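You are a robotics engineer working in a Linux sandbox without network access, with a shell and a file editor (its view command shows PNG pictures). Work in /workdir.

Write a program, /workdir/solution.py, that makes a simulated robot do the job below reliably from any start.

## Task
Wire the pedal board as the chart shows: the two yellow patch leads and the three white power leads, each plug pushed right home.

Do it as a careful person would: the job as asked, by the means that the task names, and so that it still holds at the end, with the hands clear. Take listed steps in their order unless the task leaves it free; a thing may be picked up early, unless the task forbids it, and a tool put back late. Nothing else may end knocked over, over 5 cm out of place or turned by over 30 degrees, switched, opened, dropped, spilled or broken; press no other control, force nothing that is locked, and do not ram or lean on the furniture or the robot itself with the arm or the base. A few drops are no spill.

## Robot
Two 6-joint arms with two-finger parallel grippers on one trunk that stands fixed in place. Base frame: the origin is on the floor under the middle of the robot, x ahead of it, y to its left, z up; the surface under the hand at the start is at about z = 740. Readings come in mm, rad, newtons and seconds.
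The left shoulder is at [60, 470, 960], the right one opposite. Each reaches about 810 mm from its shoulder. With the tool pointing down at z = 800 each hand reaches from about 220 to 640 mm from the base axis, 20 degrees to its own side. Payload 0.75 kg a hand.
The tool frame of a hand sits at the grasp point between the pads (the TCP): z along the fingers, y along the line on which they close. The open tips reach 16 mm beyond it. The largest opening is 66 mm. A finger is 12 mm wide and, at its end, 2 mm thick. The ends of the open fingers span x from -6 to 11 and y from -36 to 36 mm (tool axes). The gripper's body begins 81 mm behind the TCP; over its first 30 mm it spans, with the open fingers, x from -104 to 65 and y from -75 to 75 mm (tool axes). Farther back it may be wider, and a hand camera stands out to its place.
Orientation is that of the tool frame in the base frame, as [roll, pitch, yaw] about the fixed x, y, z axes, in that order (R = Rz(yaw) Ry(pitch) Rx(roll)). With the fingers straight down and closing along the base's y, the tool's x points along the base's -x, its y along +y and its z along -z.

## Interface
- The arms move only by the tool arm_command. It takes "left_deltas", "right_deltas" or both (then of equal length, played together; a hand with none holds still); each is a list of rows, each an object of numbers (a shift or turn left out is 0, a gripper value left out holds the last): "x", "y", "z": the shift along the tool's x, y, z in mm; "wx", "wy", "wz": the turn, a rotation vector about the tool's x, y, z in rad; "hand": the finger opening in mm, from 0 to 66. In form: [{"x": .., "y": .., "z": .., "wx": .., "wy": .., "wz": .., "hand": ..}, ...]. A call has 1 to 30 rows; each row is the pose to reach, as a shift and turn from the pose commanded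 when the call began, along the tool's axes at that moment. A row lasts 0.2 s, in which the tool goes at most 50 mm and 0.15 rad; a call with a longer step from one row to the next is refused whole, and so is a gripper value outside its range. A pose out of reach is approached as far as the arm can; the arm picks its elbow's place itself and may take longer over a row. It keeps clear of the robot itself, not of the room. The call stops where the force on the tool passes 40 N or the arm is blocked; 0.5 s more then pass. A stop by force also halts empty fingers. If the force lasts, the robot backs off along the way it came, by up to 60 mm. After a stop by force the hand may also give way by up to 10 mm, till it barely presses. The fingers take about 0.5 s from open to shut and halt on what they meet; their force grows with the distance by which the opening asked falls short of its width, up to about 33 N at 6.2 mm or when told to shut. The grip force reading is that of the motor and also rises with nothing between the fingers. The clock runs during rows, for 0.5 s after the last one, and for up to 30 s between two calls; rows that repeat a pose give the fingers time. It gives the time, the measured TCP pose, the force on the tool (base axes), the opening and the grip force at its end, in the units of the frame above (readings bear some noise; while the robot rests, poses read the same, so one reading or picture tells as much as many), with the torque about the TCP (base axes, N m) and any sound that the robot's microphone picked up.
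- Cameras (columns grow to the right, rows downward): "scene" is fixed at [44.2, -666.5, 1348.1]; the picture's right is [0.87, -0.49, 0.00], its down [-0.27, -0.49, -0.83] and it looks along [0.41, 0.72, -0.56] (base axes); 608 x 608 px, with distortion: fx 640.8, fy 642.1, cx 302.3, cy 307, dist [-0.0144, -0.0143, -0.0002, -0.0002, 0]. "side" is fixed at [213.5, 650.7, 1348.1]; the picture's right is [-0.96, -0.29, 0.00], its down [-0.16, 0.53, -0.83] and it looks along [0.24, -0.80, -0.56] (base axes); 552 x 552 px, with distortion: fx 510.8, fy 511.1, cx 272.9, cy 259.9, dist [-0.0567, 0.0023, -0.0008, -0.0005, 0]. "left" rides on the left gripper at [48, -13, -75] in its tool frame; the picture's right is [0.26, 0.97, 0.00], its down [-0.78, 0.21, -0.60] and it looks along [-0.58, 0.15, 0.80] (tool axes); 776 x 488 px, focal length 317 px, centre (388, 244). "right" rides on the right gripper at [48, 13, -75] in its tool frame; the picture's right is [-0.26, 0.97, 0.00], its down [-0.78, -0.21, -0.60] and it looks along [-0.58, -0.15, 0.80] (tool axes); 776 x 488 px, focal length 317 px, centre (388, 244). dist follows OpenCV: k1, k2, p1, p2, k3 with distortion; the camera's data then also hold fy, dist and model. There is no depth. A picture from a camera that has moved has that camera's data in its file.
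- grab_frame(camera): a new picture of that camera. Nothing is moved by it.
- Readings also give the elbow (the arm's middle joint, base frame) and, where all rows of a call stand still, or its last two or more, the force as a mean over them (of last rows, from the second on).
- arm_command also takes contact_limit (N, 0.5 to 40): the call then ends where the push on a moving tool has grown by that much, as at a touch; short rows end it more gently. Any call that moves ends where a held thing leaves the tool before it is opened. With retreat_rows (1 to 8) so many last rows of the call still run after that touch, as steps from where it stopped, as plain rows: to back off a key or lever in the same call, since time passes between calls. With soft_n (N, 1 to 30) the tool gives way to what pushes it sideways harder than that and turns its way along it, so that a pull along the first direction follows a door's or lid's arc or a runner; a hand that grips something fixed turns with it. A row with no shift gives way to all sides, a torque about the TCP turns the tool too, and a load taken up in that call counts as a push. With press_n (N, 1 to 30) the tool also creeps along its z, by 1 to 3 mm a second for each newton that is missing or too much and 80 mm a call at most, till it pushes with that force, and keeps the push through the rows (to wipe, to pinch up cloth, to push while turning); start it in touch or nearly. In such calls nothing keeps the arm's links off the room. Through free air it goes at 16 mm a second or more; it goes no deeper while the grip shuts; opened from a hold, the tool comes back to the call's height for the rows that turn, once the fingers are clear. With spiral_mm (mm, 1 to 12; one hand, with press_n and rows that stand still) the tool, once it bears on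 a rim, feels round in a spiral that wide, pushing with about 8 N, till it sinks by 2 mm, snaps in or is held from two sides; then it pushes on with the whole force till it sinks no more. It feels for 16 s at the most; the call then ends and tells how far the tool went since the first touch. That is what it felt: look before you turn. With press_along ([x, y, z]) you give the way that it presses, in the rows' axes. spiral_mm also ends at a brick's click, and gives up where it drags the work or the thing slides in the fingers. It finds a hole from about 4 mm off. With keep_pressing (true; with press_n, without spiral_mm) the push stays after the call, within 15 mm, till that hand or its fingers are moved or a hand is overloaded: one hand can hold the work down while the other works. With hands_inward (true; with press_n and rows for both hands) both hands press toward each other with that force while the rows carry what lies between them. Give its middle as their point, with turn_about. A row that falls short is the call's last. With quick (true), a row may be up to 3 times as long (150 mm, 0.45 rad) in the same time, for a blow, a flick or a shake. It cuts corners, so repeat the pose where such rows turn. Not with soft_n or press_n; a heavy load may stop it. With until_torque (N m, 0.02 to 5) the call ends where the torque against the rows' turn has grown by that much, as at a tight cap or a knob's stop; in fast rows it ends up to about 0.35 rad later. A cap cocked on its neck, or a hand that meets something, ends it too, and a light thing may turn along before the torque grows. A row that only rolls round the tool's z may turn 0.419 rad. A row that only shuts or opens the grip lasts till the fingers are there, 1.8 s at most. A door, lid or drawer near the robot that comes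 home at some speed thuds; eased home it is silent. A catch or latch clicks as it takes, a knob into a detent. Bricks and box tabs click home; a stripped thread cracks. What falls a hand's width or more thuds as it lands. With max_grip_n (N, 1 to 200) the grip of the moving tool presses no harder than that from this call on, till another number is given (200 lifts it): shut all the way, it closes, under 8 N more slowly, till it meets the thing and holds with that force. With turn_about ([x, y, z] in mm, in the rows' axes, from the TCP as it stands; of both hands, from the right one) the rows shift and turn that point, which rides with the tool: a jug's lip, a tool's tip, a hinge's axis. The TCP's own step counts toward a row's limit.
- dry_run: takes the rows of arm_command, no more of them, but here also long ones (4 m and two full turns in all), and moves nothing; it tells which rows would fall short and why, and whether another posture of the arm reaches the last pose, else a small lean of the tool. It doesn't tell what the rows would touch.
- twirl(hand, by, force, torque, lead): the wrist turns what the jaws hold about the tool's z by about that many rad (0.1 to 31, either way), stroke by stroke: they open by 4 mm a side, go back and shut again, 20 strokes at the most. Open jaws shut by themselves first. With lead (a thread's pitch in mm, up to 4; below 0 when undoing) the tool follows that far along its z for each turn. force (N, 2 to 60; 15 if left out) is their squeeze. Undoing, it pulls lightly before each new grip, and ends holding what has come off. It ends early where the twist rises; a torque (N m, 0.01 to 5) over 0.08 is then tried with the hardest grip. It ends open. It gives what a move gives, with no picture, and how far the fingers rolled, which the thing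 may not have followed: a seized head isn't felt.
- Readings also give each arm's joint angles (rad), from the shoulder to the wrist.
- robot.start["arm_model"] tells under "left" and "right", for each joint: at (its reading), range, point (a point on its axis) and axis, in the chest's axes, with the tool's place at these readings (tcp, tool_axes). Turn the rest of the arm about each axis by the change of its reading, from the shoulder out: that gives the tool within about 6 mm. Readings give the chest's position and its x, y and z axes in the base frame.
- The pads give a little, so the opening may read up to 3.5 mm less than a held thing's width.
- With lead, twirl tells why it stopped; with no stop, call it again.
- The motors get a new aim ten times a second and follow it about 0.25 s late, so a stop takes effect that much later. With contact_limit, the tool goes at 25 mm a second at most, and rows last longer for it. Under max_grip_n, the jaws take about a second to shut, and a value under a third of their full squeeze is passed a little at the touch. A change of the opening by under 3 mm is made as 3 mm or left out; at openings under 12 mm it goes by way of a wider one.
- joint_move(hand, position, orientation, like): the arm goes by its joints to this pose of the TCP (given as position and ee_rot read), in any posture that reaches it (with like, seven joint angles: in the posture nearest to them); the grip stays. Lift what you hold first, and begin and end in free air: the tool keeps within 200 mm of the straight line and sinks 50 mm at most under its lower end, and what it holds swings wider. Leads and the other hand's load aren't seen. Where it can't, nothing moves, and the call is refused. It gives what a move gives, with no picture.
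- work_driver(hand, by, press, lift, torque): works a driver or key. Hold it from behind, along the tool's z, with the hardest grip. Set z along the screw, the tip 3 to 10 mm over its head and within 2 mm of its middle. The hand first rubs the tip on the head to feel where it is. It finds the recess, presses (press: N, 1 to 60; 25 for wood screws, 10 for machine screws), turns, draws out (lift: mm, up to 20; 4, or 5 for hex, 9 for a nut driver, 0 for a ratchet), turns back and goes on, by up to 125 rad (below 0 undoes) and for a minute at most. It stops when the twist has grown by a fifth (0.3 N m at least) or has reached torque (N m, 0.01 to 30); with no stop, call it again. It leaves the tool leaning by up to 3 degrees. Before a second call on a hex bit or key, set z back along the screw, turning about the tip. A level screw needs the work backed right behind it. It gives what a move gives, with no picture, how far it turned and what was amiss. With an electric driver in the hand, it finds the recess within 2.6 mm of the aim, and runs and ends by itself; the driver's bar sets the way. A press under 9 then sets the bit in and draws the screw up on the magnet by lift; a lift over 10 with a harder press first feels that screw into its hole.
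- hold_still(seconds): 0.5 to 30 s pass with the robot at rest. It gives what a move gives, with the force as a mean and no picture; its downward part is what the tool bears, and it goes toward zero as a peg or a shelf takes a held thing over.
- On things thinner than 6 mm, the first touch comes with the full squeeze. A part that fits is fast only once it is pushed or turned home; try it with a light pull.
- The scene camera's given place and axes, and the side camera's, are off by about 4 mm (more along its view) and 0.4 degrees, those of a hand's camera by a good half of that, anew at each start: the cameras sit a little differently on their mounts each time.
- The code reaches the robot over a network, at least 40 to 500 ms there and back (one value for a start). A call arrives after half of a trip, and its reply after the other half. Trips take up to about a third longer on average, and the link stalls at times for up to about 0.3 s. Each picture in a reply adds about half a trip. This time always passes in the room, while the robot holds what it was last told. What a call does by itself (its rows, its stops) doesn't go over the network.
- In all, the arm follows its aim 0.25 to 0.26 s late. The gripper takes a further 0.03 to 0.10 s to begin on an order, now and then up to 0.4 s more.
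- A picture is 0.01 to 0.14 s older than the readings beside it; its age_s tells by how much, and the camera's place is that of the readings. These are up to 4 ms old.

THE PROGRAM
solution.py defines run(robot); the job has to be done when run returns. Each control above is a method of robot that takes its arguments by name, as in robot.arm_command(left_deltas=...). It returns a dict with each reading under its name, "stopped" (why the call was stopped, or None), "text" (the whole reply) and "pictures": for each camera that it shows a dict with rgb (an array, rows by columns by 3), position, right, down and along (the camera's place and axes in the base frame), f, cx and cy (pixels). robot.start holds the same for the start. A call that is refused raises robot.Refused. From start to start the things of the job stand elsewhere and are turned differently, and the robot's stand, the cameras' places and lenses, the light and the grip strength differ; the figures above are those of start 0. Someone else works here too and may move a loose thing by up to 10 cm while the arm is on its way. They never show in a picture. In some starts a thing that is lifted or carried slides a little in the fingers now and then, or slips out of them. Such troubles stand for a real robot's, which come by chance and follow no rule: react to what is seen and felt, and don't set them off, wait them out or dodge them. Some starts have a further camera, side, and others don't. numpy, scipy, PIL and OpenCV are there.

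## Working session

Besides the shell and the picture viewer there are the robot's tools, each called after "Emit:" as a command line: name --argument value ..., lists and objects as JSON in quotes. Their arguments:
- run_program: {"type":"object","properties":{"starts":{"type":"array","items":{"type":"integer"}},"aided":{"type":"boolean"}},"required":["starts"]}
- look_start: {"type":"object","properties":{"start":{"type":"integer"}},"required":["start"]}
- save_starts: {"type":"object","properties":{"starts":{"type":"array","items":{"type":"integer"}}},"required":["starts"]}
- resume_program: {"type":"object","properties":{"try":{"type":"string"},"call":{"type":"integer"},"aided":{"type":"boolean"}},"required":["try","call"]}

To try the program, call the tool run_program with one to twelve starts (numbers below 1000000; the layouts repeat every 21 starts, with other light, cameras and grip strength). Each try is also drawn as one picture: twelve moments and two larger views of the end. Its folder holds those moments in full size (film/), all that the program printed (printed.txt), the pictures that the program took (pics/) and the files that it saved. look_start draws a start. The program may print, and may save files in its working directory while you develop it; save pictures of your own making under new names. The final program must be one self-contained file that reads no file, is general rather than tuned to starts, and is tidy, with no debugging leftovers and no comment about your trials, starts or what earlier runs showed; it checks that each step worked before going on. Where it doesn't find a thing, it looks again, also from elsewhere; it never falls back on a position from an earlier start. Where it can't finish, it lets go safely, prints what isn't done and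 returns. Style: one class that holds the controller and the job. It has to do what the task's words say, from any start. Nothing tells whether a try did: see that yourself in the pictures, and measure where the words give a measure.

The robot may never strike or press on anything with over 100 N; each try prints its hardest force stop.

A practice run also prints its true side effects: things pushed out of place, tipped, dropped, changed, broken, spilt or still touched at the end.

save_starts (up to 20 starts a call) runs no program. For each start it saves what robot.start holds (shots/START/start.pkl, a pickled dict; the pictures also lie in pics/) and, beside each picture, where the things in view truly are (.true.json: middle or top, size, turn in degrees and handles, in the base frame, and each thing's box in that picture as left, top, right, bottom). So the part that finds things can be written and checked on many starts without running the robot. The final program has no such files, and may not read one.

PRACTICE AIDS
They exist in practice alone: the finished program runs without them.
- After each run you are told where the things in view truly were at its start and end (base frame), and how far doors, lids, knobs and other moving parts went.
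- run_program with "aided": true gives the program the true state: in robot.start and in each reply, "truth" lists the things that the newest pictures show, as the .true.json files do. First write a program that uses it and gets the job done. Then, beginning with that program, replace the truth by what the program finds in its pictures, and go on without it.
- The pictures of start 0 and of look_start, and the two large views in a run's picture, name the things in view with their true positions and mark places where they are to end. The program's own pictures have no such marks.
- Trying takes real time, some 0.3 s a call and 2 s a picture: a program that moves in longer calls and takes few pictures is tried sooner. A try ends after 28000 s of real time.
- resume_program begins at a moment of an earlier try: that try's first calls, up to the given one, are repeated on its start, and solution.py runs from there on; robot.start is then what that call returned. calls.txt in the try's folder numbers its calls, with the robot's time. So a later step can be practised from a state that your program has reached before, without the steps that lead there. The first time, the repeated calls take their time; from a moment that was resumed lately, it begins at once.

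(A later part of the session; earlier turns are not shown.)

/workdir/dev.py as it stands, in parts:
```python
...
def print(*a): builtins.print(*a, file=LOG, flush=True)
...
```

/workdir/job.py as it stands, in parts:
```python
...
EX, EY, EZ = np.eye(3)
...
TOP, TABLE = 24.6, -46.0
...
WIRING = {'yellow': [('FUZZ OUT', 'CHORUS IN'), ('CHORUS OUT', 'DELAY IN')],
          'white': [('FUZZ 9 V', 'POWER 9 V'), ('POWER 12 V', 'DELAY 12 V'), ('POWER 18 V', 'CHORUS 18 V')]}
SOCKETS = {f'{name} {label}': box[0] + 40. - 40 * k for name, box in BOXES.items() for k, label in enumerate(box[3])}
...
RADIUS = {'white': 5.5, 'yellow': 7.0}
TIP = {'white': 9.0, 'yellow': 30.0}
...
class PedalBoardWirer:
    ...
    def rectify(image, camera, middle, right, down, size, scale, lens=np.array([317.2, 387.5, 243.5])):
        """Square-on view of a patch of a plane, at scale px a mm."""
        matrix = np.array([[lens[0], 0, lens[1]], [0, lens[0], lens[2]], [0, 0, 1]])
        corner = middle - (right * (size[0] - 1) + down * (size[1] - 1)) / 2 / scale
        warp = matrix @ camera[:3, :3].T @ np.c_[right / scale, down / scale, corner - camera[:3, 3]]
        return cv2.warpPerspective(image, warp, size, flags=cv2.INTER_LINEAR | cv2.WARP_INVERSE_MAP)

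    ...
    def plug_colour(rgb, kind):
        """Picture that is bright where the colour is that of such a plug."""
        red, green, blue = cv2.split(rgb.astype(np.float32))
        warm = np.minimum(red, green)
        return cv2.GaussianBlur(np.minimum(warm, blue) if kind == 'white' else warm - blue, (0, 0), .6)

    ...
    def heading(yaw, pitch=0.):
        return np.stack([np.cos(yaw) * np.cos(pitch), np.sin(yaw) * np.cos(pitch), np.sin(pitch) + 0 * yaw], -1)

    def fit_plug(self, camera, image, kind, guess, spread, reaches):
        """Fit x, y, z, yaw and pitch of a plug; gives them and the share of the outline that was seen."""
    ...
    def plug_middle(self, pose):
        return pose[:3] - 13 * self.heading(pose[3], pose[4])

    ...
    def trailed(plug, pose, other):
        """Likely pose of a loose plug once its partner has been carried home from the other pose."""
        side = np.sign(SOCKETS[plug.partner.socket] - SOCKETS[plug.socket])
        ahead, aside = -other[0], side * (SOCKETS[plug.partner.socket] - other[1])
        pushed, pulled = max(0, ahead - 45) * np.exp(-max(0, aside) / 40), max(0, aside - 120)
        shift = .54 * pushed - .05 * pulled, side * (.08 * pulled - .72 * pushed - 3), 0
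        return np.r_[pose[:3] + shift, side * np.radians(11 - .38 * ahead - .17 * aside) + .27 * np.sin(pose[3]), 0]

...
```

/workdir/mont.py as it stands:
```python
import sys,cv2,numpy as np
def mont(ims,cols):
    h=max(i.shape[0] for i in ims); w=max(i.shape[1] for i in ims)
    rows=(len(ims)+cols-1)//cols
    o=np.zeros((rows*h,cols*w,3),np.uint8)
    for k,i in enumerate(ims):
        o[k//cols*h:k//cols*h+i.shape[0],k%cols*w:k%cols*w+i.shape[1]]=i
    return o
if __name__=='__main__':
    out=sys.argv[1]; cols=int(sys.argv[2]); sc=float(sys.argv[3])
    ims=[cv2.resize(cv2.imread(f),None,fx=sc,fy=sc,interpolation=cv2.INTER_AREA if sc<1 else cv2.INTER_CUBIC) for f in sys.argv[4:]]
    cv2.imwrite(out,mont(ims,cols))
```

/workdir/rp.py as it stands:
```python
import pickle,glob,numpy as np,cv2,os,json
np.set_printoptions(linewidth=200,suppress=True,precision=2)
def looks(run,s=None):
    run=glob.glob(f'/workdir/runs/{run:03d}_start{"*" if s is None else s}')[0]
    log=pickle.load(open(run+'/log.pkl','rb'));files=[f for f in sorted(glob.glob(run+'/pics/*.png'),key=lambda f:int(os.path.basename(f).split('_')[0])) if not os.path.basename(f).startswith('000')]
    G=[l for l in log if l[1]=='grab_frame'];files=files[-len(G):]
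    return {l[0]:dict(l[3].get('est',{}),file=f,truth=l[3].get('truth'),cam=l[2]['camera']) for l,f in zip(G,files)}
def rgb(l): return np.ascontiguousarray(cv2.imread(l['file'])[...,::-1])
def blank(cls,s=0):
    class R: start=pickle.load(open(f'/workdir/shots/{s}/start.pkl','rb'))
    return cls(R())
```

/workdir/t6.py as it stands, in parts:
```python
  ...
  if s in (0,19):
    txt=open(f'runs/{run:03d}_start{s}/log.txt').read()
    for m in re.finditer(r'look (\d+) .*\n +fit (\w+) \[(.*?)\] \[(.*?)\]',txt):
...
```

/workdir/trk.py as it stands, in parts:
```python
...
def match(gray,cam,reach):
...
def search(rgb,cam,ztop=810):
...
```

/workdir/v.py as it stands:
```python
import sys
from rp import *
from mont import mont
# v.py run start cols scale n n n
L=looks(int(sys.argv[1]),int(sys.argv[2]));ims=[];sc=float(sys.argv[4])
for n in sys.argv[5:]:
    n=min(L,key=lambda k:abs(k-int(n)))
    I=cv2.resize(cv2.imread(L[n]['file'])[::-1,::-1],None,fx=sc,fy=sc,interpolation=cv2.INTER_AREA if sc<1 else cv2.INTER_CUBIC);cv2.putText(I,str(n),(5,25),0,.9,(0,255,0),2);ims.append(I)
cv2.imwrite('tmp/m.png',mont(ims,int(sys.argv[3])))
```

```bash
cd /workdir && sed -n '/^WIRE 24[0-9]/,/^WIRE 33[0-9]/p' runs/023_start40/log.txt | grep -v '      F' | cut -c1-200 | head -90
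```

```text
WIRE 244 POWER 9 V 105.0 real 795
 PICK 244 left tilt 40 at [-70 139 344]
    look 246 left m=2 tcp [-87.2 144.2 27.5] corr [-0.5 0.0 -0.4] [3 0 -4] board [-8.6 21.4 2.7] 3.9
     fit white [-70.6 139.5 -40.1] [344.6 0.4] 0.95
    look 248 left m=2 tcp [-86.8 142.9 -8.4] corr [0.0 0.3 -0.2] [-0 1 1] board [-8.7 21.4 2.6] 3.9
     fit white [-70.8 139.5 -40.5] [344.7 0.2] 1.0
   picked 4.7 253 [-87.5 141.8 -23.7]  F [2.3 -1.9 -0.4] w 9.6 31.4
    look 256 left m=7 tcp [-43.1 112.5 34.9] corr [-0.1 -0.4 0.7] [-2 -1 -0] board [-8.7 21.4 2.7] 4.0
     fit white [22.4 -0.2 -15.1] [-0.0 2.4] 0.55
! SETBACK 256 ['advance', 'wire', 'wire', 'see_hold']
Setback: the plug sits badly in the fingers
 LAY 257 [-160.0 160.0 -40.5 -0.2 0.0]
  find_board 263 left True [-18.2 22.6 2.7] 28.2
    look 263 left m=3 tcp [-195.7 174.2 141.8] corr [13.7 3.6 -0.1] [0 0 -24] board [-18.2 22.6 2.7] 28.2
     seen w[-128 113 306]0.75/135 w[-112 339 -2]0.61/64 | gaps y-105:0.0 y-155:0.0 y155:7.5 y-25:0.0 w25:-0.3 w-65:0.0 w195:-0.4
    look 265 left m=10 tcp [-145.9 201.0 139.6] corr [-0.1 -0.3 0.1] [0 -0 0] board [-18.1 22.9 2.7] 28.3
     seen w[-128 113 305]0.82/125 | gaps y-105:0.0 y-155:0.0 y155:7.7 y-25:0.0 w25:-0.3 w-65:0.0 w195:-0.1
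RESEAT 265 FUZZ OUT 7.6866766528105
 PICK 265 left tilt 40 at [-8 155 0]
    look 267 left m=14 tcp [-26.6 154.9 61.8] corr [0.4 -0.7 0.4] [-1 -2 1] board [-18.2 23.4 3.0] 28.4
     fit yellow [-7.1 155.0 0.1] [0.2 0.6] 1.0
    look 269 left m=8 tcp [-25.6 156.0 27.3] corr [0.1 0.2 -0.0] [1 -0 0] board [-18.3 23.3 2.9] 28.3
     fit yellow [-7.6 154.9 0.3] [0.5 -1.2] 1.0
   picked -2.7 272 [-26.4 154.2 8.5]  F [-1.1 -0.6 4.0] w 12.6 30.7
    look 273 left m=4 tcp [-25.9 154.5 8.4] corr [0.5 0.3 -0.1] [0 0 2] board [-19.1 23.1 2.9] 26.4
     fit yellow [19.3 0.1 -8.5] [0.8 0.1] 0.73
      at   273 [23.4 0.1 -0.1] [0.9 0.1] F [-1.1 -0.6 4.0] w 12.6 30.7
 PUSH True snap False n 7 max 22 roll 0 q [0.70 0.56 1.90 -1.37 0.43 1.90] 280 [38.1 1.4 0.7] [0.1 0.2] F [-3.0 3.0 2.4] w 12.6 31.0
    look 281 left m=4 tcp [-17.4 155.0 8.8] corr [-6.2 -1.5 -0.3] [-1 1 16] board [-15.5 24.3 2.9] 11.0
     fit yellow [18.2 -0.0 -8.5] [0.1 -0.3] 0.75
      at   281 [30.8 0.3 0.2] [0.4 -0.3] F [-3.1 2.9 2.4] w 12.6 31.0
 PUSH True snap False n 4 max 19 roll 0 q [0.70 0.57 1.90 -1.39 0.42 1.92] 285 [34.4 0.8 0.1] [0.5 0.2] F [-8.9 4.6 5.8] w 12.6 31.5
 FAST 285 True
    look 289 left m=11 tcp [-111.3 172.3 140.1] corr [-2.1 -1.1 -0.1] [-2 8 5] board [-15.2 24.7 2.8] 11.5
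     seen | gaps y-105:0.0 y-155:0.0 y155:0.1 y-25:0.0 w25:-0.3 w-65:0.0 w195:-0.3
INSPECT 289 y-105:0.0 y-155:0.0 y155:0.1 y-25:0.0 w25:-0.3 w-65:0.0 w195:-0.3 w105:None w65:None w-195:None
  loose w[-128 113 305]>105 w[-72 -208 7]>65 w[-65 -255 7]>-195
  forecast 0.98 now 0.85
WIRE 289 POWER 9 V 105.0 real 954
 PICK 289 left tilt 20 at [-128 113 305]
    look 291 left m=4 tcp [-136.7 123.1 28.7] corr [0.1 -0.2 0.4] [2 -3 -6] board [-15.3 24.6 2.6] 10.3
     fit white [-127.9 112.5 -40.5] [305.5 -0.0] 0.0
   picked 56.8 291 [-136.7 123.1 28.7]  F [0.7 -0.9 1.1] w 18.9 0.2
! SETBACK 291 ['advance', 'wire', 'wire', 'pick', 'pick']
Setback: the plug is not where it was
    look 295 left m=16 tcp [-169.4 125.2 140.3] corr [-0.5 -0.6 0.7] [-2 0 4] board [-15.1 24.5 2.5] 9.7
     seen w[-136 108 308]0.75/126 | gaps y-105:0.0 y-155:0.0 y155:0.1 y-25:0.0 w25:-0.3 w-65:0.0 w195:-0.4
    look 297 left m=16 tcp [-209.5 159.8 141.4] corr [-0.2 -0.0 0.1] [0 -0 -0] board [-15.0 24.4 2.5] 9.3
     seen w[-136 107 308]0.84/136 w[-22 414 228]0.77/117 | gaps y-105:0.0 y-155:0.0 y155:-0.2 y-25:0.0 w25:-0.3 w-65:0.0 w195:-0.3
  loose w[-136 107 308]>105 w[-72 -208 7]>65 w[-65 -255 7]>-195
  forecast 1.04 now 0.92
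WIRE 297 POWER 9 V 105.0 real 978
 PICK 297 left tilt 10 at [-136 107 308]
    look 299 left m=9 tcp [-144.5 120.0 24.6] corr [-0.4 -0.1 0.0] [1 -0 -2] board [-15.0 24.4 2.6] 8.7
     fit white [-135.6 108.0 -39.3] [307.3 0.7] 0.77
    look 301 left m=5 tcp [-143.9 119.9 -9.5] corr [-0.2 0.1 -0.1] [1 1 -0] board [-15.0 24.5 2.6] 8.4
     fit white [-135.3 107.7 -39.9] [307.3 0.1] 0.77
   picked 4.6 304 [-137.9 121.1 -24.2]  F [-0.1 3.4 13.9] w 9.6 31.2
    look 307 left m=3 tcp [-41.9 106.5 35.2] corr [-0.5 -0.2 -0.2] [1 1 -1] board [-15.1 24.6 2.5] 8.7
     fit white [13.4 -0.1 -15.6] [0.2 2.6] 0.48
! SETBACK 307 ['advance', 'wire', 'wire', 'see_hold']
Setback: the plug sits badly in the fingers
 LAY 308 [-160.0 160.0 -40.5 -0.2 0.0]
! SETBACK 310 ['put_down', 'lay', 'lay', 'go', 'go']
Setback: the arm did not get there
  find_board 314 left True [-27.3 31.2 2.6] 3.8
    look 314 left m=0 tcp [-92.5 92.0 136.2] corr [11.9 -7.1 -0.1] [0 -1 5] board [-27.3 31.2 2.6] 3.8
     seen w[-78 329 269]0.64/62 | gaps y-105:0.0 y-155:0.0 y155:6.4 y-25:0.0 w25:-0.3 w-65:0.0 w195:-0.3
    look 316 left m=13 tcp [-90.8 136.6 137.6] corr [-0.0 0.4 -0.1] [-0 -1 -1] board [-26.9 30.9 2.6] 4.8
     seen | gaps y-105:0.0 y-155:0.0 y155:6.4 y-25:0.0 w25:-0.3 w-65:0.0 w195:0.1
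    look 318 left m=15 tcp [-148.3 70.8 139.7] corr [0.1 -0.2 0.1] [-0 -1 1] board [-26.9 31.0 2.8] 3.3
     seen w[-126 138 -2]0.82/141 | gaps y-105:0.0 y-155:0.0 y155:6.3 y-25:0.0 w25:-0.1 w-65:0.0 w195:0.1
RESEAT 318 FUZZ OUT 6.29605205120286
 PICK 318 left tilt 40 at [-6 155 0]
    look 320 left m=12 tcp [-25.9 145.3 62.8] corr [-1.6 -0.5 -0.3] [-2 0 -6] board [-25.6 30.8 2.7] 4.8
     fit yellow [-5.9 154.9 0.2] [-0.0 -0.0] 1.0
    look 322 left m=7 tcp [-24.4 151.0 30.3] corr [0.3 0.3 -0.3] [0 0 1] board [-25.6 30.7 2.8] 5.3
     fit yellow [-5.8 155.1 0.1] [0.6 -0.5] 1.0
   picked -3.3 325 [-24.1 153.9 7.5]  F [1.6 -0.5 2.1] w 12.6 30.9
    look 326 left m=4 tcp [-24.0 154.1 7.4] corr [0.1 0.2 -0.1] [0 0 -0] board [-25.7 30.5 2.8] 5.5
     fit yellow [18.7 -0.1 -7.7] [-0.3 0.7] 0.75
      at   326 [24.7 0.3 0.1] [-0.2 0.6] F [1.6 -0.5 2.1] w 12.6 30.9
 PUSH True snap False n 7 max 22 roll 10 q [0.75 0.59 1.85 -1.23 0.59 1.69] 333 [34.6 0.8 -0.2] [0.3 -0.1] F [-8.7 5.8 7.2] w 12.6 31.3
    look 334 left m=5 tcp [-17.1 153.4 7.8] corr [-3.1 -0.7 0.0] [-0 -0 8] board [-23.9 31.1 2.8] -2.2
     fit yellow [18.3 -0.0 -7.6] [-0.2 1.1] 0.75
      at   334 [31.0 0.5 0.2] [0.8 0.3] F [-8.7 5.8 7.2] w 12.6 31.3
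 PUSH True snap False n 5 max 22 roll 10 q [0.74 0.60 1.83 -1.21 0.58 1.65] 339 [35.6 0.7 -0.4] [0.3 -0.0] F [-10.3 4.9 7.9] w 12.6 31.2
 FAST 339 True
    look 343 left m=11 tcp [-111.6 174.9 142.1] corr [-1.4 -0.6 -0.0] [-1 6 6] board [-24.1 31.4 2.8] -2.9
     seen | gaps y-105:0.0 y-155:0.0 y155:0.2 y-25:0.0 w25:-0.1 w-65:0.0 w195:-0.3
```

View /workdir/runs/023_start17/film.png

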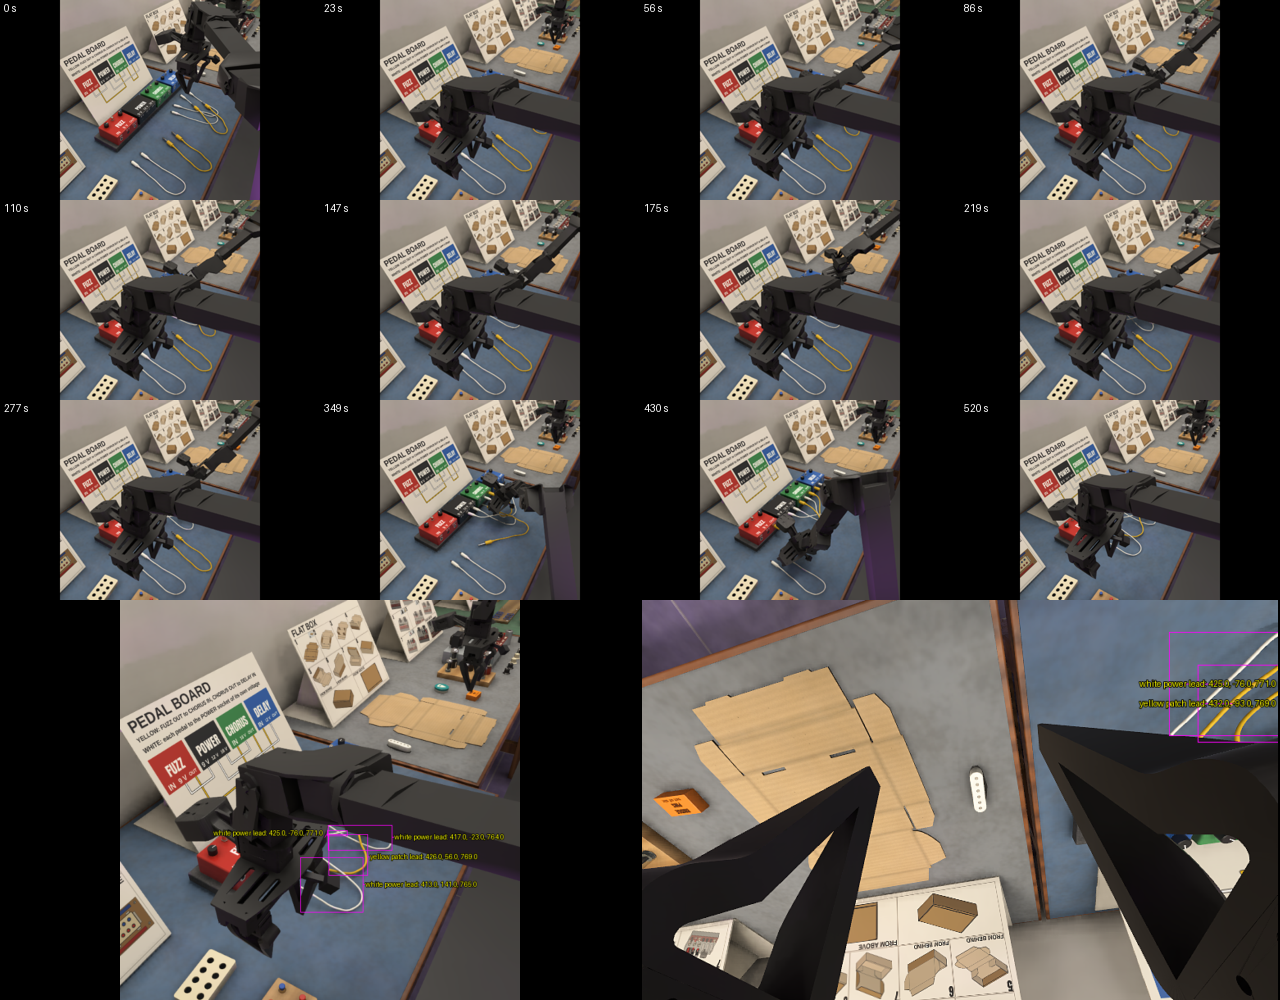

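```bash
cd /workdir && python3 v.py 23 40 2 .75 243 246 256 263 297 299 307 318 && cp tmp/m.png tmp/m1.png; grep -E "gaps" runs/023_start17/log.txt | grep -o "w65:[-0-9.]*" | tr '\n' ' '; grep -E "^WIRE" runs/023_start17/log.txt; python3 v.py 23 17 2 .8 326 328 330 333
```

```text
w65:0.0 w65:0.0 w65:0.7 w65:0.7 w65:1.0 w65:1.0 WIRE 14 POWER 18 V 25.0 real 110
WIRE 42 CHORUS 18 V -65.0 real 211
WIRE 67 CHORUS OUT -105.0 real 332
WIRE 102 DELAY IN -155.0 real 448 SHIFT
WIRE 118 POWER 12 V 65.0 real 502
WIRE 145 DELAY IN -155.0 real 593
WIRE 180 DELAY 12 V -195.0 real 697
WIRE 204 CHORUS IN -25.0 real 780
WIRE 242 FUZZ OUT 155.0 real 881
WIRE 273 POWER 9 V 105.0 real 972
WIRE 299 FUZZ 9 V 195.0 real 1044
```

View /workdir/tmp/m1.png

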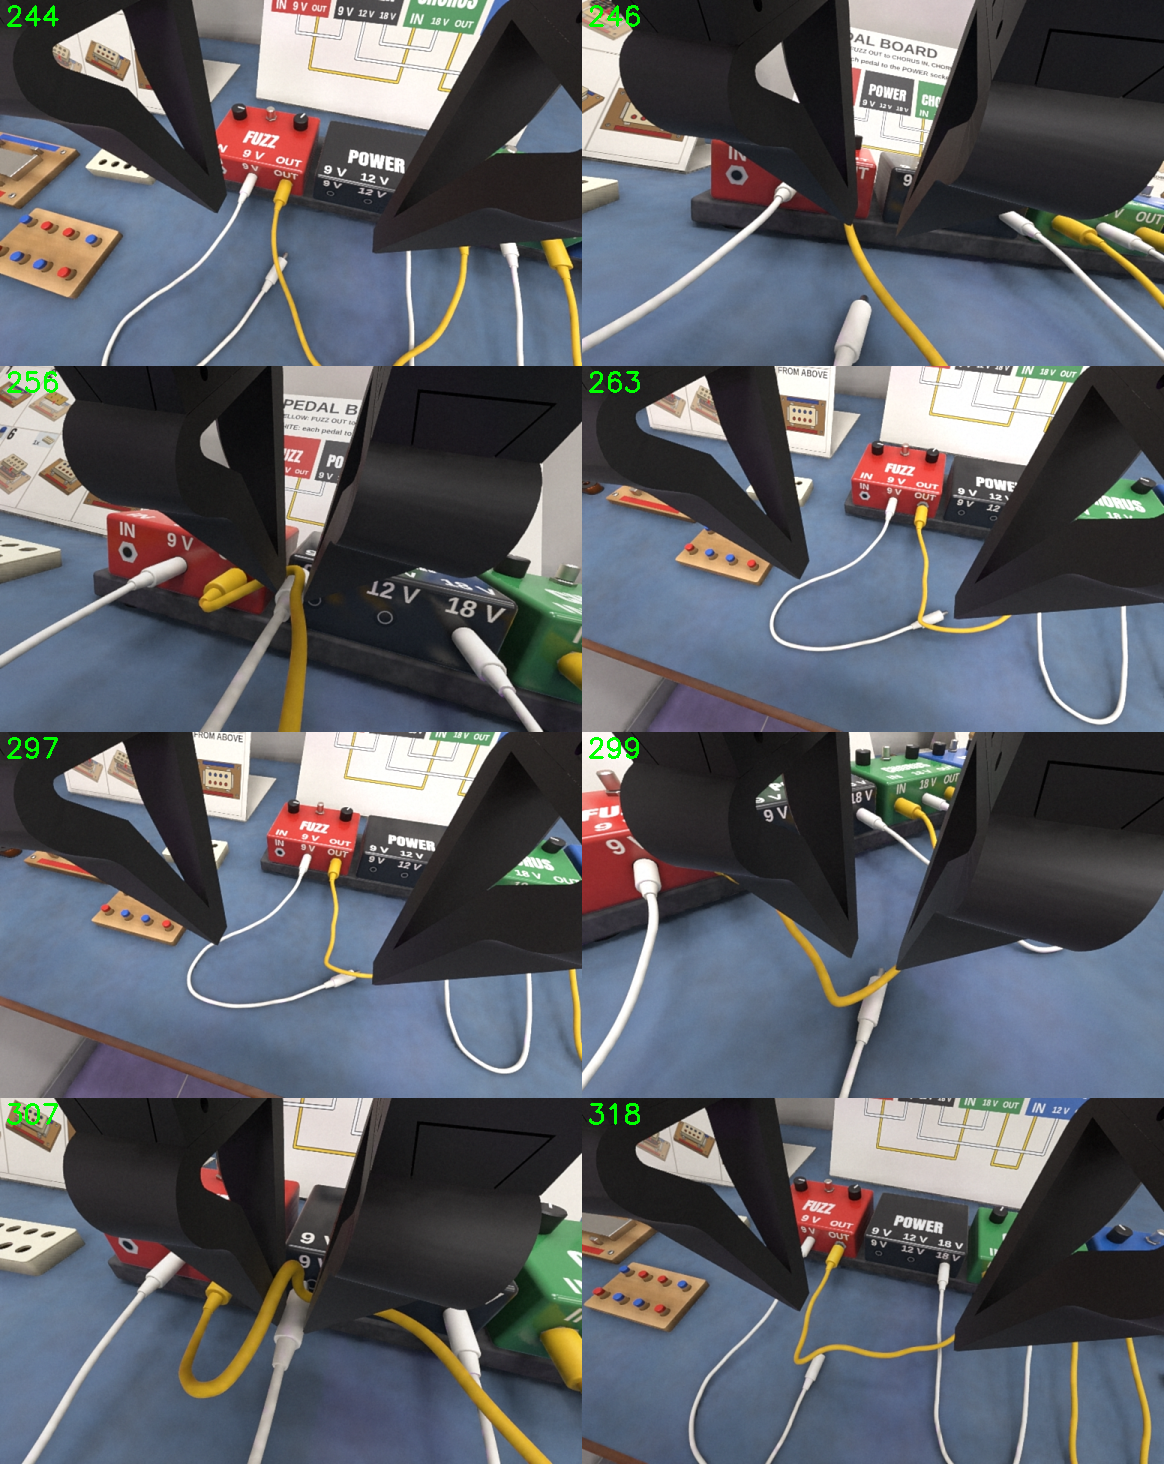

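View /workdir/tmp/m.png

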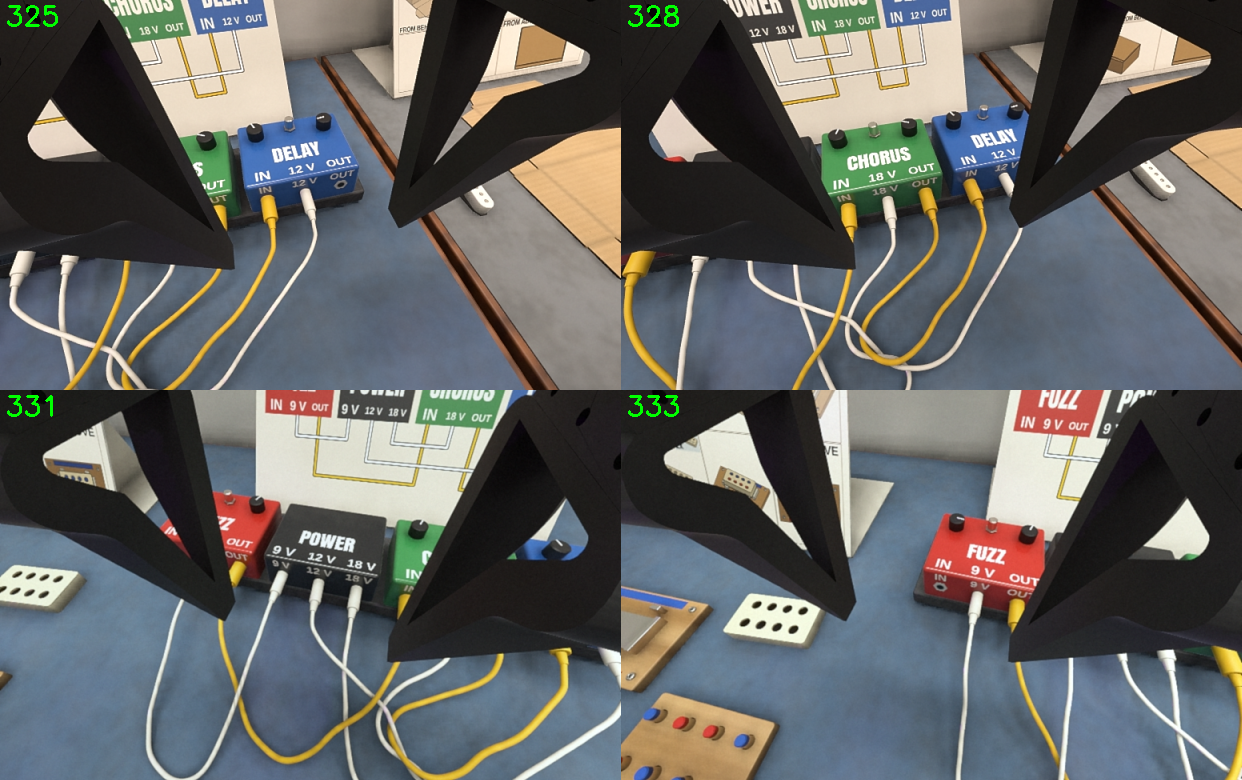

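```bash
cd /workdir && for s in 40 13 27 31; do echo "=== $s"; grep -E "^  loose|forecast|^WIRE|SETBACK| LAY|picked" runs/023_start$s/log.txt | cut -c1-215 | awk '/^  loose/{l=$0;next} /forecast/{f=$2" "$4;next} /^WIRE/{w=$0; sub(/real [0-9]+/,"",w); printf "\n%s | f %s |%s\n", w, f, substr(l,8); next} /picked/{printf " picked %s w%s", $2, $(NF-1); next} {printf " %s", $0}' | grep -v '^$' | head -34 | cut -c1-230; done
```

```text
=== 40
WIRE 18 FUZZ 9 V 195.0  SHIFT | f 1.17 0.00 | y[-67 -111 14]>-105 y[-56 -158 14]>-155 y[-99 84 342]>155 y[-114 37 343]>-25 w[-28 -1 354]>25 w[-33 -49 354]>-65 w[-76 207 -2]>195 w[-78 159 -3]>105 w[-77 -209 9]>65 w[-69 -256 9]>-195
 picked -0.2 w9.6  LAY 26 [-120.8 206.8 -40.5 -0.0 0.0]
WIRE 32 POWER 18 V 25.0  | f 0.69 0.00 | y[-67 -111 14]>-105 y[-56 -158 14]>-155 y[-99 83 342]>155 y[-113 37 342]>-25 w[-28 -1 354]>25 w[-33 -49 354]>-65 w[-120 206 353]>195 w[-88 160 354]>105 w[-77 -209 9]>65 w[-69 -256 9]>-195
 picked 0.1 w9.6
WIRE 60 CHORUS 18 V -65.0  | f 0.69 0.08 | y[-67 -112 13]>-105 y[-55 -158 14]>-155 y[-99 83 343]>155 y[-113 38 342]>-25 w[-33 -50 353]>-65 w[-119 206 353]>195 w[-88 160 354]>105 w[-76 -208 8]>65 w[-69 -255 8]>-195
 picked 0.4 w9.6
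WIRE 86 CHORUS OUT -105.0  | f 0.62 0.00 | y[-67 -111 14]>-105 y[-55 -158 13]>-155 y[-99 83 343]>155 y[-113 37 342]>-25 w[-119 205 353]>195 w[-87 160 354]>105 w[-76 -208 8]>65 w[-69 -255 8]>-195
 picked -0.3 w12.6
WIRE 121 DELAY IN -155.0  | f 0.60 0.08 | y[-42 -183 339]>-155 y[-99 83 343]>155 y[-113 37 342]>-25 w[-119 205 353]>195 w[-87 160 354]>105 w[-76 -208 8]>65 w[-69 -255 9]>-195
 picked -0.2 w12.6
WIRE 152 CHORUS IN -25.0  | f 0.52 0.26 | y[-99 83 343]>155 y[-113 37 342]>-25 w[-119 205 353]>195 w[-87 160 354]>105 w[-76 -208 8]>65 w[-69 -255 9]>-195
 picked -0.6 w12.6
WIRE 186 FUZZ OUT 155.0  | f 0.27 0.07 | y[-95 99 41]>155 w[-119 206 353]>195 w[-88 160 354]>105 w[-76 -208 8]>65 w[-69 -255 9]>-195
 picked 0.3 w12.6
WIRE 217 FUZZ 9 V 195.0  | f 0.20 0.00 | w[-119 206 353]>195 w[-88 160 354]>105 w[-76 -208 8]>65 w[-69 -255 9]>-195
 picked -0.2 w9.6
WIRE 244 POWER 9 V 105.0  | f 1.76 1.63 | w[-70 139 344]>105 w[-76 -208 8]>65 w[-69 -255 9]>-195
 picked 4.7 w9.6 ! SETBACK 256 ['advance', 'wire', 'wire', 'see_hold']  LAY 257 [-160.0 160.0 -40.5 -0.2 0.0] picked -2.7 w12.6
WIRE 289 POWER 9 V 105.0  | f 0.98 0.85 | w[-128 113 305]>105 w[-72 -208 7]>65 w[-65 -255 7]>-195
 picked 56.8 w18.9 ! SETBACK 291 ['advance', 'wire', 'wire', 'pick', 'pick']
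WIRE 297 POWER 9 V 105.0  | f 1.04 0.92 | w[-136 107 308]>105 w[-72 -208 7]>65 w[-65 -255 7]>-195
 picked 4.6 w9.6 ! SETBACK 307 ['advance', 'wire', 'wire', 'see_hold']  LAY 308 [-160.0 160.0 -40.5 -0.2 0.0] ! SETBACK 310 ['put_down', 'lay', 'lay', 'go', 'go'] picked -3.3 w12.6
WIRE 343 POWER 12 V 65.0  | f 1.00 0.03 | w[-126 138 -2]>105 w[-58 -215 7]>65 w[-52 -262 8]>-195
 picked 0.3 w9.6  LAY 351 [-160.0 -65.0 -40.5 1.0 0.0]
WIRE 360 POWER 12 V 65.0  | f 1.43 0.48 | w[-130 134 -3]>105 w[-161 -66 56]>65 w[-55 -269 354]>-195
 picked 1.2 w9.6
WIRE 386 DELAY 12 V -195.0  | f 1.01 0.16 | w[-130 134 -3]>105 w[-84 -243 301]>-195
 picked 0.1 w9.2
WIRE 409 POWER 9 V 105.0  | f 0.85 0.85 | w[-130 134 -3]>105
 picked 5.7 w9.6 ! SETBACK 421 ['advance', 'wire', 'wire', 'see_hold']  LAY 422 [-160.0 160.0 -40.5 -0.2 0.0]
WIRE 428 POWER 9 V 105.0  | f 0.93 0.93 | w[-122 181 66]>105
 picked 1.6 w9.2
=== 13
WIRE 20 DELAY IN -155.0  | f 0.95 0.00 | y[-110 148 344]>155 y[-124 102 343]>-25 y[-78 -79 335]>-105 y[-99 -122 335]>-155 w[-57 292 9]>195 w[-50 245 9]>105 w[-93 -175 335]>65 w[-114 -219 334]>-195 w[-63 27 337]>25 w[-81 -17 337]>-
 picked -0.5 w12.5
WIRE 54 CHORUS OUT -105.0  | f 0.94 0.08 | y[-110 147 345]>155 y[-124 101 345]>-25 y[-66 -59 35]>-105 w[-57 291 11]>195 w[-50 244 10]>105 w[-94 -175 335]>65 w[-114 -219 334]>-195 w[-62 26 338]>25 w[-81 -19 338]>-65
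 picked -0.4 w12.5
WIRE 102 CHORUS 18 V -65.0  | f 0.86 0.00 | y[-110 147 344]>155 y[-124 101 344]>-25 w[-61 291 11]>195 w[-50 244 10]>105 w[-93 -175 335]>65 w[-115 -218 335]>-195 w[-62 26 338]>25 w[-81 -19 338]>-65
 picked -0.2 w9.6
WIRE 128 POWER 18 V 25.0  | f 0.86 0.05 | y[-110 147 344]>155 y[-123 102 344]>-25 w[-57 292 10]>195 w[-50 244 10]>105 w[-93 -175 335]>65 w[-115 -218 335]>-195 w[-52 38 17]>25
 picked -0.3 w9.3
WIRE 154 POWER 12 V 65.0  | f 0.81 0.50 | y[-110 147 344]>155 y[-123 102 344]>-25 w[-57 292 10]>195 w[-50 244 10]>105 w[-93 -175 335]>65 w[-115 -218 335]>-195
 picked -0.1 w11.9 ! SETBACK 163 ['wire', 'wire', 'pick', 'pick', 'check_grip']
WIRE 178 POWER 12 V 65.0  | f 0.77 0.46 | y[-110 148 344]>155 y[-124 101 344]>-25 w[-57 292 10]>195 w[-50 245 10]>105 w[-91 -177 335]>65 w[-115 -218 334]>-195
 picked 0.1 w9.6
WIRE 206 DELAY 12 V -195.0  | f 0.31 0.16 | y[-110 148 344]>155 y[-124 101 344]>-25 w[-57 292 10]>195 w[-50 245 10]>105 w[-121 -214 283]>-195
 picked -0.5 w9.6
WIRE 231 CHORUS IN -25.0  | f 0.15 0.00 | y[-110 148 344]>155 y[-124 101 344]>-25 w[-57 292 10]>195 w[-50 245 10]>105
 picked -1.1 w12.8
WIRE 264 FUZZ OUT 155.0  | f 0.15 0.10 | y[-111 154 62]>155 w[-57 292 10]>195 w[-50 245 10]>105
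 picked -0.0 w12.5
WIRE 296 POWER 9 V 105.0  | f 0.05 0.00 | w[-57 292 10]>195 w[-50 245 10]>105
 picked 0.1 w9.6
WIRE 321 FUZZ 9 V 195.0  | f 0.05 0.05 | w[-59 296 39]>195
 picked 0.3 w9.6
=== 27
WIRE 14 FUZZ 9 V 195.0  SHIFT | f 1.41 0.00 | y[-122 -84 35]>-105 y[-96 -123 35]>-155 y[-147 123 -0]>155 y[-147 75 -0]>-25 w[-95 -193 -4]>65 w[-96 -228 -2]>-195 w[-63 12 343]>25 w[-77 -34 343]>-65 w[-35 134 339]>195 w[-53 89 340]>
 picked -0.8 w9.7  LAY 22 [-35.3 203.5 -40.5 -0.1 0.0]
WIRE 30 DELAY IN -155.0  | f 0.86 0.04 | y[-122 -84 34]>-105 y[-96 -123 35]>-155 y[-147 123 -1]>155 y[-147 76 -1]>-25 w[-95 -193 -4]>65 w[-96 -228 -2]>-195 w[-63 13 343]>25 w[-77 -34 343]>-65 w[-33 205 0]>195 w[-53 89 339]>105
 picked -0.1 w12.7
WIRE 64 CHORUS OUT -105.0  | f 1.77 0.22 | y[-71 -43 37]>-105 y[-147 123 -1]>155 y[-147 76 -1]>-25 w[-57 -234 339]>65 w[-82 -237 357]>-195 w[-63 12 344]>25 w[-77 -34 343]>-65 w[-33 206 1]>195 w[-53 89 339]>105
 picked 4.0 w12.7 ! SETBACK 76 ['advance', 'wire', 'wire', 'see_hold']  LAY 77 [-70.0 -110.0 -39.0 0.2 0.0]
WIRE 85 CHORUS OUT -105.0  | f 1.45 0.07 | y[-49 -76 32]>-105 y[-147 123 -1]>155 y[-147 76 -1]>-25 w[-65 -232 346]>65 w[-82 -240 353]>-195 w[-63 12 343]>25 w[-77 -21 351]>-65 w[-33 205 -0]>195 w[-53 89 338]>105
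 picked -1.2 w12.7
WIRE 117 CHORUS 18 V -65.0  | f 1.20 0.03 | y[-147 123 -1]>155 y[-147 76 -1]>-25 w[-88 -227 320]>65 w[-82 -240 352]>-195 w[-64 12 344]>25 w[-77 -21 352]>-65 w[-33 205 -0]>195 w[-53 89 338]>105
 picked 0.1 w9.7
WIRE 142 POWER 18 V 25.0  | f 1.14 0.05 | y[-147 123 -1]>155 y[-147 76 -1]>-25 w[-88 -226 322]>65 w[-82 -239 352]>-195 w[-54 23 15]>25 w[-33 206 0]>195 w[-53 89 338]>105
 picked -0.1 w9.7
WIRE 167 CHORUS IN -25.0  | f 1.09 0.00 | y[-147 123 -1]>155 y[-147 76 -1]>-25 w[-88 -226 322]>65 w[-82 -239 352]>-195 w[-33 206 0]>195 w[-53 89 338]>105
 picked 0.2 w12.7
WIRE 203 FUZZ OUT 155.0  | f 1.15 0.46 | y[-143 134 71]>155 w[-88 -226 322]>65 w[-82 -239 352]>-195 w[-33 205 0]>195 w[-53 89 338]>105
 picked 0.2 w12.7
WIRE 235 FUZZ 9 V 195.0  | f 0.69 0.00 | w[-88 -226 322]>65 w[-82 -239 352]>-195 w[-33 205 -0]>195 w[-53 89 338]>105
 picked 0.1 w9.7
WIRE 262 POWER 9 V 105.0  | f 0.70 0.08 | w[-88 -226 322]>65 w[-82 -239 352]>-195 w[-54 88 336]>105
 picked 0.4 w9.7
WIRE 286 POWER 12 V 65.0  | f 0.62 0.45 | w[-88 -226 322]>65 w[-82 -239 352]>-195
 picked 0.1 w9.7
WIRE 313 DELAY 12 V -195.0  | f 0.15 0.15 | w[-73 -248 288]>-195
 picked -0.2 w9.5
=== 31
WIRE 20 FUZZ 9 V 195.0  SHIFT | f 0.91 0.00 | y[-155 116 32]>155 y[-130 76 33]>-25 y[-89 -114 18]>-105 y[-75 -160 14]>-155 w[-66 -207 8]>65 w[-60 -257 2]>-195 w[-72 209 8]>195 w[-66 162 8]>105 w[-126 3 32]>25 w[-100 -37 33]>-65
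 picked -1.7 w9.4  LAY 28 [-117.4 279.5 -40.5 0.3 0.0]
WIRE 36 DELAY IN -155.0  | f 0.46 0.00 | y[-155 116 32]>155 y[-131 76 32]>-25 y[-89 -114 18]>-105 y[-75 -160 14]>-155 w[-66 -207 8]>65 w[-60 -257 2]>-195 w[-115 284 27]>195 w[-65 161 3]>105 w[-126 3 32]>25 w[-100 -37 33]>-65
 picked -1.1 w12.6
WIRE 66 CHORUS OUT -105.0  | f 0.42 0.07 | y[-156 116 34]>155 y[-130 76 33]>-25 y[-51 -79 25]>-105 w[-66 -207 9]>65 w[-61 -257 1]>-195 w[-115 284 27]>195 w[-65 161 4]>105 w[-126 4 33]>25 w[-100 -37 33]>-65
 picked 0.1 w12.2
WIRE 101 CHORUS 18 V -65.0  | f 0.35 0.00 | y[-156 116 34]>155 y[-130 76 33]>-25 w[-66 -207 9]>65 w[-61 -257 1]>-195 w[-115 284 27]>195 w[-65 161 4]>105 w[-126 4 33]>25 w[-100 -37 33]>-65
 picked 0.1 w9.8
WIRE 127 POWER 18 V 25.0  | f 0.35 0.05 | y[-156 117 33]>155 y[-130 76 33]>-25 w[-66 -208 8]>65 w[-61 -258 1]>-195 w[-114 285 27]>195 w[-65 161 4]>105 w[-122 20 43]>25
 picked 0.0 w9.4
WIRE 152 CHORUS IN -25.0  | f 0.30 0.00 | y[-156 117 33]>155 y[-130 76 33]>-25 w[-66 -208 8]>65 w[-61 -258 1]>-195 w[-114 285 27]>195 w[-65 161 4]>105
 picked -0.4 w12.6
WIRE 189 FUZZ OUT 155.0  | f 0.34 0.14 | y[-159 120 74]>155 w[-66 -208 8]>65 w[-61 -258 1]>-195 w[-114 285 27]>195 w[-65 161 3]>105
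 picked 0.2 w12.2
WIRE 227 FUZZ 9 V 195.0  | f 0.20 0.00 | w[-66 -208 8]>65 w[-61 -258 1]>-195 w[-115 285 27]>195 w[-66 161 3]>105
 picked -0.9 w9.8
WIRE 258 POWER 9 V 105.0  | f 2.82 2.69 | w[-66 -208 8]>65 w[-61 -258 1]>-195 w[-58 153 2]>105
 picked 0.7 w9.8 ! SETBACK 268 ['advance', 'wire', 'wire', 'see_hold']  LAY 269 [-70.0 220.0 -40.5 0.1 0.0]
WIRE 275 POWER 9 V 105.0  | f 2.01 1.88 | w[-66 -208 8]>65 w[-61 -258 1]>-195 w[-61 227 41]>105
 picked -0.1 w9.8
WIRE 299 POWER 12 V 65.0  | f 0.13 0.00 | w[-66 -208 8]>65 w[-61 -258 1]>-195
 picked 0.1 w9.4  LAY 308 [-160.0 -185.0 -40.5 0.4 0.0]
WIRE 314 POWER 12 V 65.0  | f 0.17 0.00 | w[-160 -185 20]>65 w[-86 -253 8]>-195
 picked 0.5 w9.4
WIRE 342 DELAY 12 V -195.0  | f 0.18 0.18 | w[-104 -224 286]>-195
 picked -1.6 w9.4
```

```bash
cd /workdir && cat > tr.py <<'E'
import re,glob,numpy as np,sys,pickle
from job import *
np.set_printoptions(linewidth=200,suppress=True,precision=2)
P={}
for k in WIRING:
    for a,b in WIRING[k]: P[SOCKETS[a]]=SOCKETS[b];P[SOCKETS[b]]=SOCKETS[a]
D=[]
for d in sorted(glob.glob('runs/02[2-9]_start*')):
    prev=None;w=None;bad=False
    for l in open(d+'/log.txt'):
        if l.startswith('  loose'):
            cur={float(m[5]):(m[1],np.array([float(m[2]),float(m[3]),0,np.radians((float(m[4])+180)%360-180),0]),m[6]) for m in re.finditer(r'(\w)\[(\S+) (\S+) (\S+)\]>(\S+?)(\??)(?=\s)',l)}
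            if prev and w in prev and w not in cur and P[w] in prev and P[w] in cur and not bad and not cur[P[w]][2]:
                D.append((d[5:],prev[w][0],w,prev[w][1],prev[P[w]][1],cur[P[w]][1]))
            prev=cur;bad=False
        if l.startswith('WIRE'): w=float(re.search(r'(\S+) real',l)[1])
        if 'SETBACK' in l: bad=True
pickle.dump(D,open('tmp/trail.pkl','wb'))
E=[]
for name,k,w,a,b,c in D:
    sock={v:n for n,v in SOCKETS.items()}
    plug=SimpleNamespace(socket=sock[P[w]],partner=SimpleNamespace(socket=sock[w]))
    p=PedalBoardWirer.trailed(plug,b,a);e=(c-p)[:2];E.append(e)
    side=np.sign(w-P[w])
    if norm(e)>18: print(name,k,w,'first',a[:2],round(np.degrees(a[3])),'other',b[:2],round(np.degrees(b[3])),'moved',(c-b)[:2],'pred',(p-b)[:2].round(),'sep',round(side*(a[1]-b[1])),'aside',side*(w-a[1]))
print(len(E),np.std(E,0),np.median(np.abs(E),0))
E
python3 tr.py
```

```text
022_start11 w 25.0 first [-120.   50.] -30 other [-142.    5.] -28 moved [ 23. -36.] pred [ 40. -57.] sep 45 aside -25.0
022_start11 w 65.0 first [ -96. -159.] -3 other [-100. -207.] -5 moved [ -9. -20.] pred [-5.  5.] sep 48 aside 224.0
022_start11 y -105.0 first [-157.  -62.] 54 other [ -52. -153.] 26 moved [  9. -12.] pred [ 60. -84.] sep 91 aside -43.0
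022_start12 y -155.0 first [-133. -162.] -31 other [-109. -120.] -32 moved [65. 34.] pred [48. 66.] sep 42 aside -7.0
022_start12 w 65.0 first [ -47. -220.] -3 other [ -50. -268.] -4 moved [-19.  38.] pred [-8. 10.] sep 48 aside 285.0
022_start14 w 195.0 first [-132.  202.] -14 other [-144.  156.] -14 moved [  4. -36.] pred [ 47. -66.] sep 46 aside -7.0
022_start17 y -105.0 first [ -99. -102.] -38 other [-154. -153.] -50 moved [ 77. -36.] pred [ 29. -42.] sep 51 aside -3.0
022_start18 w -195.0 first [-111. -218.] -29 other [ -88. -176.] -29 moved [33. 21.] pred [36. 51.] sep 42 aside -23.0
022_start18 w 105.0 first [-157.  110.] -24 other [-138.  154.] -22 moved [31. 36.] pred [53. 74.] sep 44 aside 5.0
022_start2 y -105.0 first [-153. -104.] -4 other [-156. -151.] -4 moved [ 48. -63.] pred [ 58. -81.] sep 47 aside -1.0
022_start2 w 65.0 first [-113. -250.] -7 other [-118. -298.] -7 moved [-19.  69.] pred [-10.  13.] sep 48 aside 315.0
022_start20 y -105.0 first [-132.  -74.] 7 other [-127. -122.] 7 moved [ 89. -47.] pred [ 47. -66.] sep 48 aside -31.0
022_start20 w 65.0 first [ -47. -235.] -12 other [ -54. -282.] -16 moved [-30.  47.] pred [-9. 11.] sep 47 aside 300.0
022_start6 y -155.0 first [ -96. -123.] 35 other [-122.  -84.] 35 moved [51. 42.] pred [12. 19.] sep 39 aside 32.0
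022_start6 w 65.0 first [ -71. -223.] -29 other [ -80. -238.] -8 moved [ 8. -9.] pred [-8. 10.] sep 15 aside 288.0
022_start7 w -65.0 first [-106.  -55.] -18 other [-92.  -9.] -16 moved [15. 18.] pred [26. 37.] sep 46 aside 10.0
023_start11 w 25.0 first [-120.   50.] -31 other [-142.    5.] -28 moved [ 23. -33.] pred [ 40. -57.] sep 45 aside -25.0
023_start11 w 65.0 first [ -96. -159.] -3 other [-100. -207.] -4 moved [ -9. -22.] pred [-5.  5.] sep 48 aside 224.0
023_start11 y -105.0 first [-165.  -62.] 56 other [ -92. -170.] 29 moved [-4. 11.] pred [ 65. -89.] sep 108 aside -43.0
023_start17 y -105.0 first [ -99. -102.] -42 other [-154. -152.] -51 moved [ 85. -39.] pred [ 29. -42.] sep 50 aside -3.0
023_start25 w 65.0 first [-125. -193.] 21 other [ -34. -249.] 14 moved [-27.  25.] pred [-7.  8.] sep 56 aside 258.0
023_start26 y -105.0 first [-104.  -90.] -12 other [-116. -137.] -15 moved [ 58. -52.] pred [ 32. -45.] sep 47 aside -15.0
023_start26 w 65.0 first [-160.  -82.] 45 other [-126. -250.] -4 moved [-14.  17.] pred [ 0. -3.] sep 168 aside 147.0
023_start27 y -155.0 first [ -96. -123.] 35 other [-122.  -84.] 34 moved [51. 41.] pred [12. 19.] sep 39 aside 32.0
023_start27 w 65.0 first [ -88. -226.] -38 other [ -82. -239.] -8 moved [ 9. -9.] pred [-9. 11.] sep 13 aside 291.0
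023_start30 w 65.0 first [-156. -184.] 37 other [ -81. -325.] -5 moved [-24. 117.] pred [-6.  7.] sep 141 aside 249.0
023_start31 y -155.0 first [ -75. -160.] 14 other [ -89. -114.] 18 moved [38. 35.] pred [16. 25.] sep 46 aside -5.0
023_start31 w 195.0 first [-115.  285.] 27 other [-66. 161.] 3 moved [ 8. -8.] pred [ 38. -53.] sep 124 aside -90.0
023_start31 w 65.0 first [-160. -185.] 20 other [ -86. -253.] 8 moved [-18.  29.] pred [-6.  7.] sep 68 aside 250.0
023_start39 w -195.0 first [-112. -218.] -29 other [ -88. -176.] -29 moved [33. 20.] pred [36. 51.] sep 42 aside -23.0
023_start39 w 105.0 first [-157.  113.] -23 other [-138.  153.] -23 moved [32. 36.] pred [50. 69.] sep 40 aside 8.0
023_start40 w 195.0 first [-119.  206.] -7 other [-88. 160.] -6 moved [ 18. -21.] pred [ 40. -56.] sep 46 aside -11.0
023_start40 w 65.0 first [-161.  -66.] 56 other [ -55. -269.] -6 moved [-29.  26.] pred [ 2. -5.] sep 203 aside 131.0
118 [15.82 20.55] [5.47 5.45]
```

```bash
cd /workdir && cat > c2.py <<'E'
import sys,re,glob
from rp import *
from job import *
from mont import mont
j=PedalBoardWirer.__new__(PedalBoardWirer)
def near(camera,rgb,kind,pose):
    image = np.maximum(*(j.plug_colour(rgb, k) for k in WIRING))
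    way = j.heading(pose[3])
    view = j.rectify(image, camera, pose[:3], way, np.cross(EZ, way), (121, 81), 1.)
    view = cv2.morphologyEx(view, cv2.MORPH_TOPHAT, np.ones((25, 25), np.uint8))
    along, aside = np.meshgrid(np.arange(-60, 61), np.arange(-40, 41))
    bright = cv2.morphologyEx(np.uint8(view > .4 * np.median(view[38:43, 38:57])), cv2.MORPH_OPEN, np.ones((3, 3), np.uint8))
    other = (bright > 0) & (abs(aside) > RADIUS[kind] + 2.5) & (along > -48) & (along < TIP[kind] + 5) & (abs(aside)<25)
    return np.c_[along[other], aside[other]],view,other
ims=[]
for run,s in [(int(a.split(':')[0]),int(a.split(':')[1])) for a in sys.argv[1:]]:
    L=looks(run,s);lines=open(f'runs/{run:03d}_start{s}/log.txt').read().split('\n')
    for i,l in enumerate(lines):
        m=re.match(r' PICK (\d+) \w+ tilt \d+ at \[(\S+) (\S+) (\S+)\]',l)
        if not m or not lines[i-1].startswith('WIRE'): continue
        n=int(m[1]);kind='white' if ' V ' in lines[i-1] else 'yellow'
        pose=np.array([float(m[2]),float(m[3]),TABLE+RADIUS[kind],np.radians(float(m[4])),0]);mid=j.plug_middle(pose)
        ks=[]
        for k in sorted(L,reverse=True):
            if k>n: continue
            if L[k]['tool'][2,3]<120: break
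            ks.append(k)
        if not ks: continue
        k=min(ks,key=lambda k:norm(L[k]['tool'][:2,3]-mid[:2]+[35,0]));off=L[k]['tool'][:2,3]-mid[:2]
        if abs(off[1])>45 or off[0]>15 or off[0]<-90: continue
        img=rgb(L[k]);pose,sh=j.fit_plug(L[k]['camera'],j.plug_colour(img,kind),kind,pose,[2,2,.3,.05,.01],(3,2))
        pts,view,other=near(L[k]['camera'],img,kind,pose)
        res=next(x for x in lines[i:] if 'picked' in x).split()[1]
        if len(pts)<3: print('.',end='');continue
        way=j.heading(pose[3]);V=j.rectify(img,L[k]['camera'],pose[:3],way,np.cross(EZ,way),(242,162),2.)[...,::-1].copy()
        for a,b in pts: V[2*(b+40),2*(a+60)]=(0,0,255)
        cv2.putText(V,f'{run}/{s} {n} p{res} {lines[i-2].split()[-1]}',(2,14),0,.5,(0,255,0),1);ims.append(V)
cv2.imwrite('tmp/m.png',mont(ims,5));print(len(ims))
E
python3 c2.py 23:40 23:13 23:27 23:31 23:17 23:11 23:39 23:30 23:37 23:24 23:25 23:26 22:13 22:6 22:18 22:12
```

```text
..................................................................................32
```

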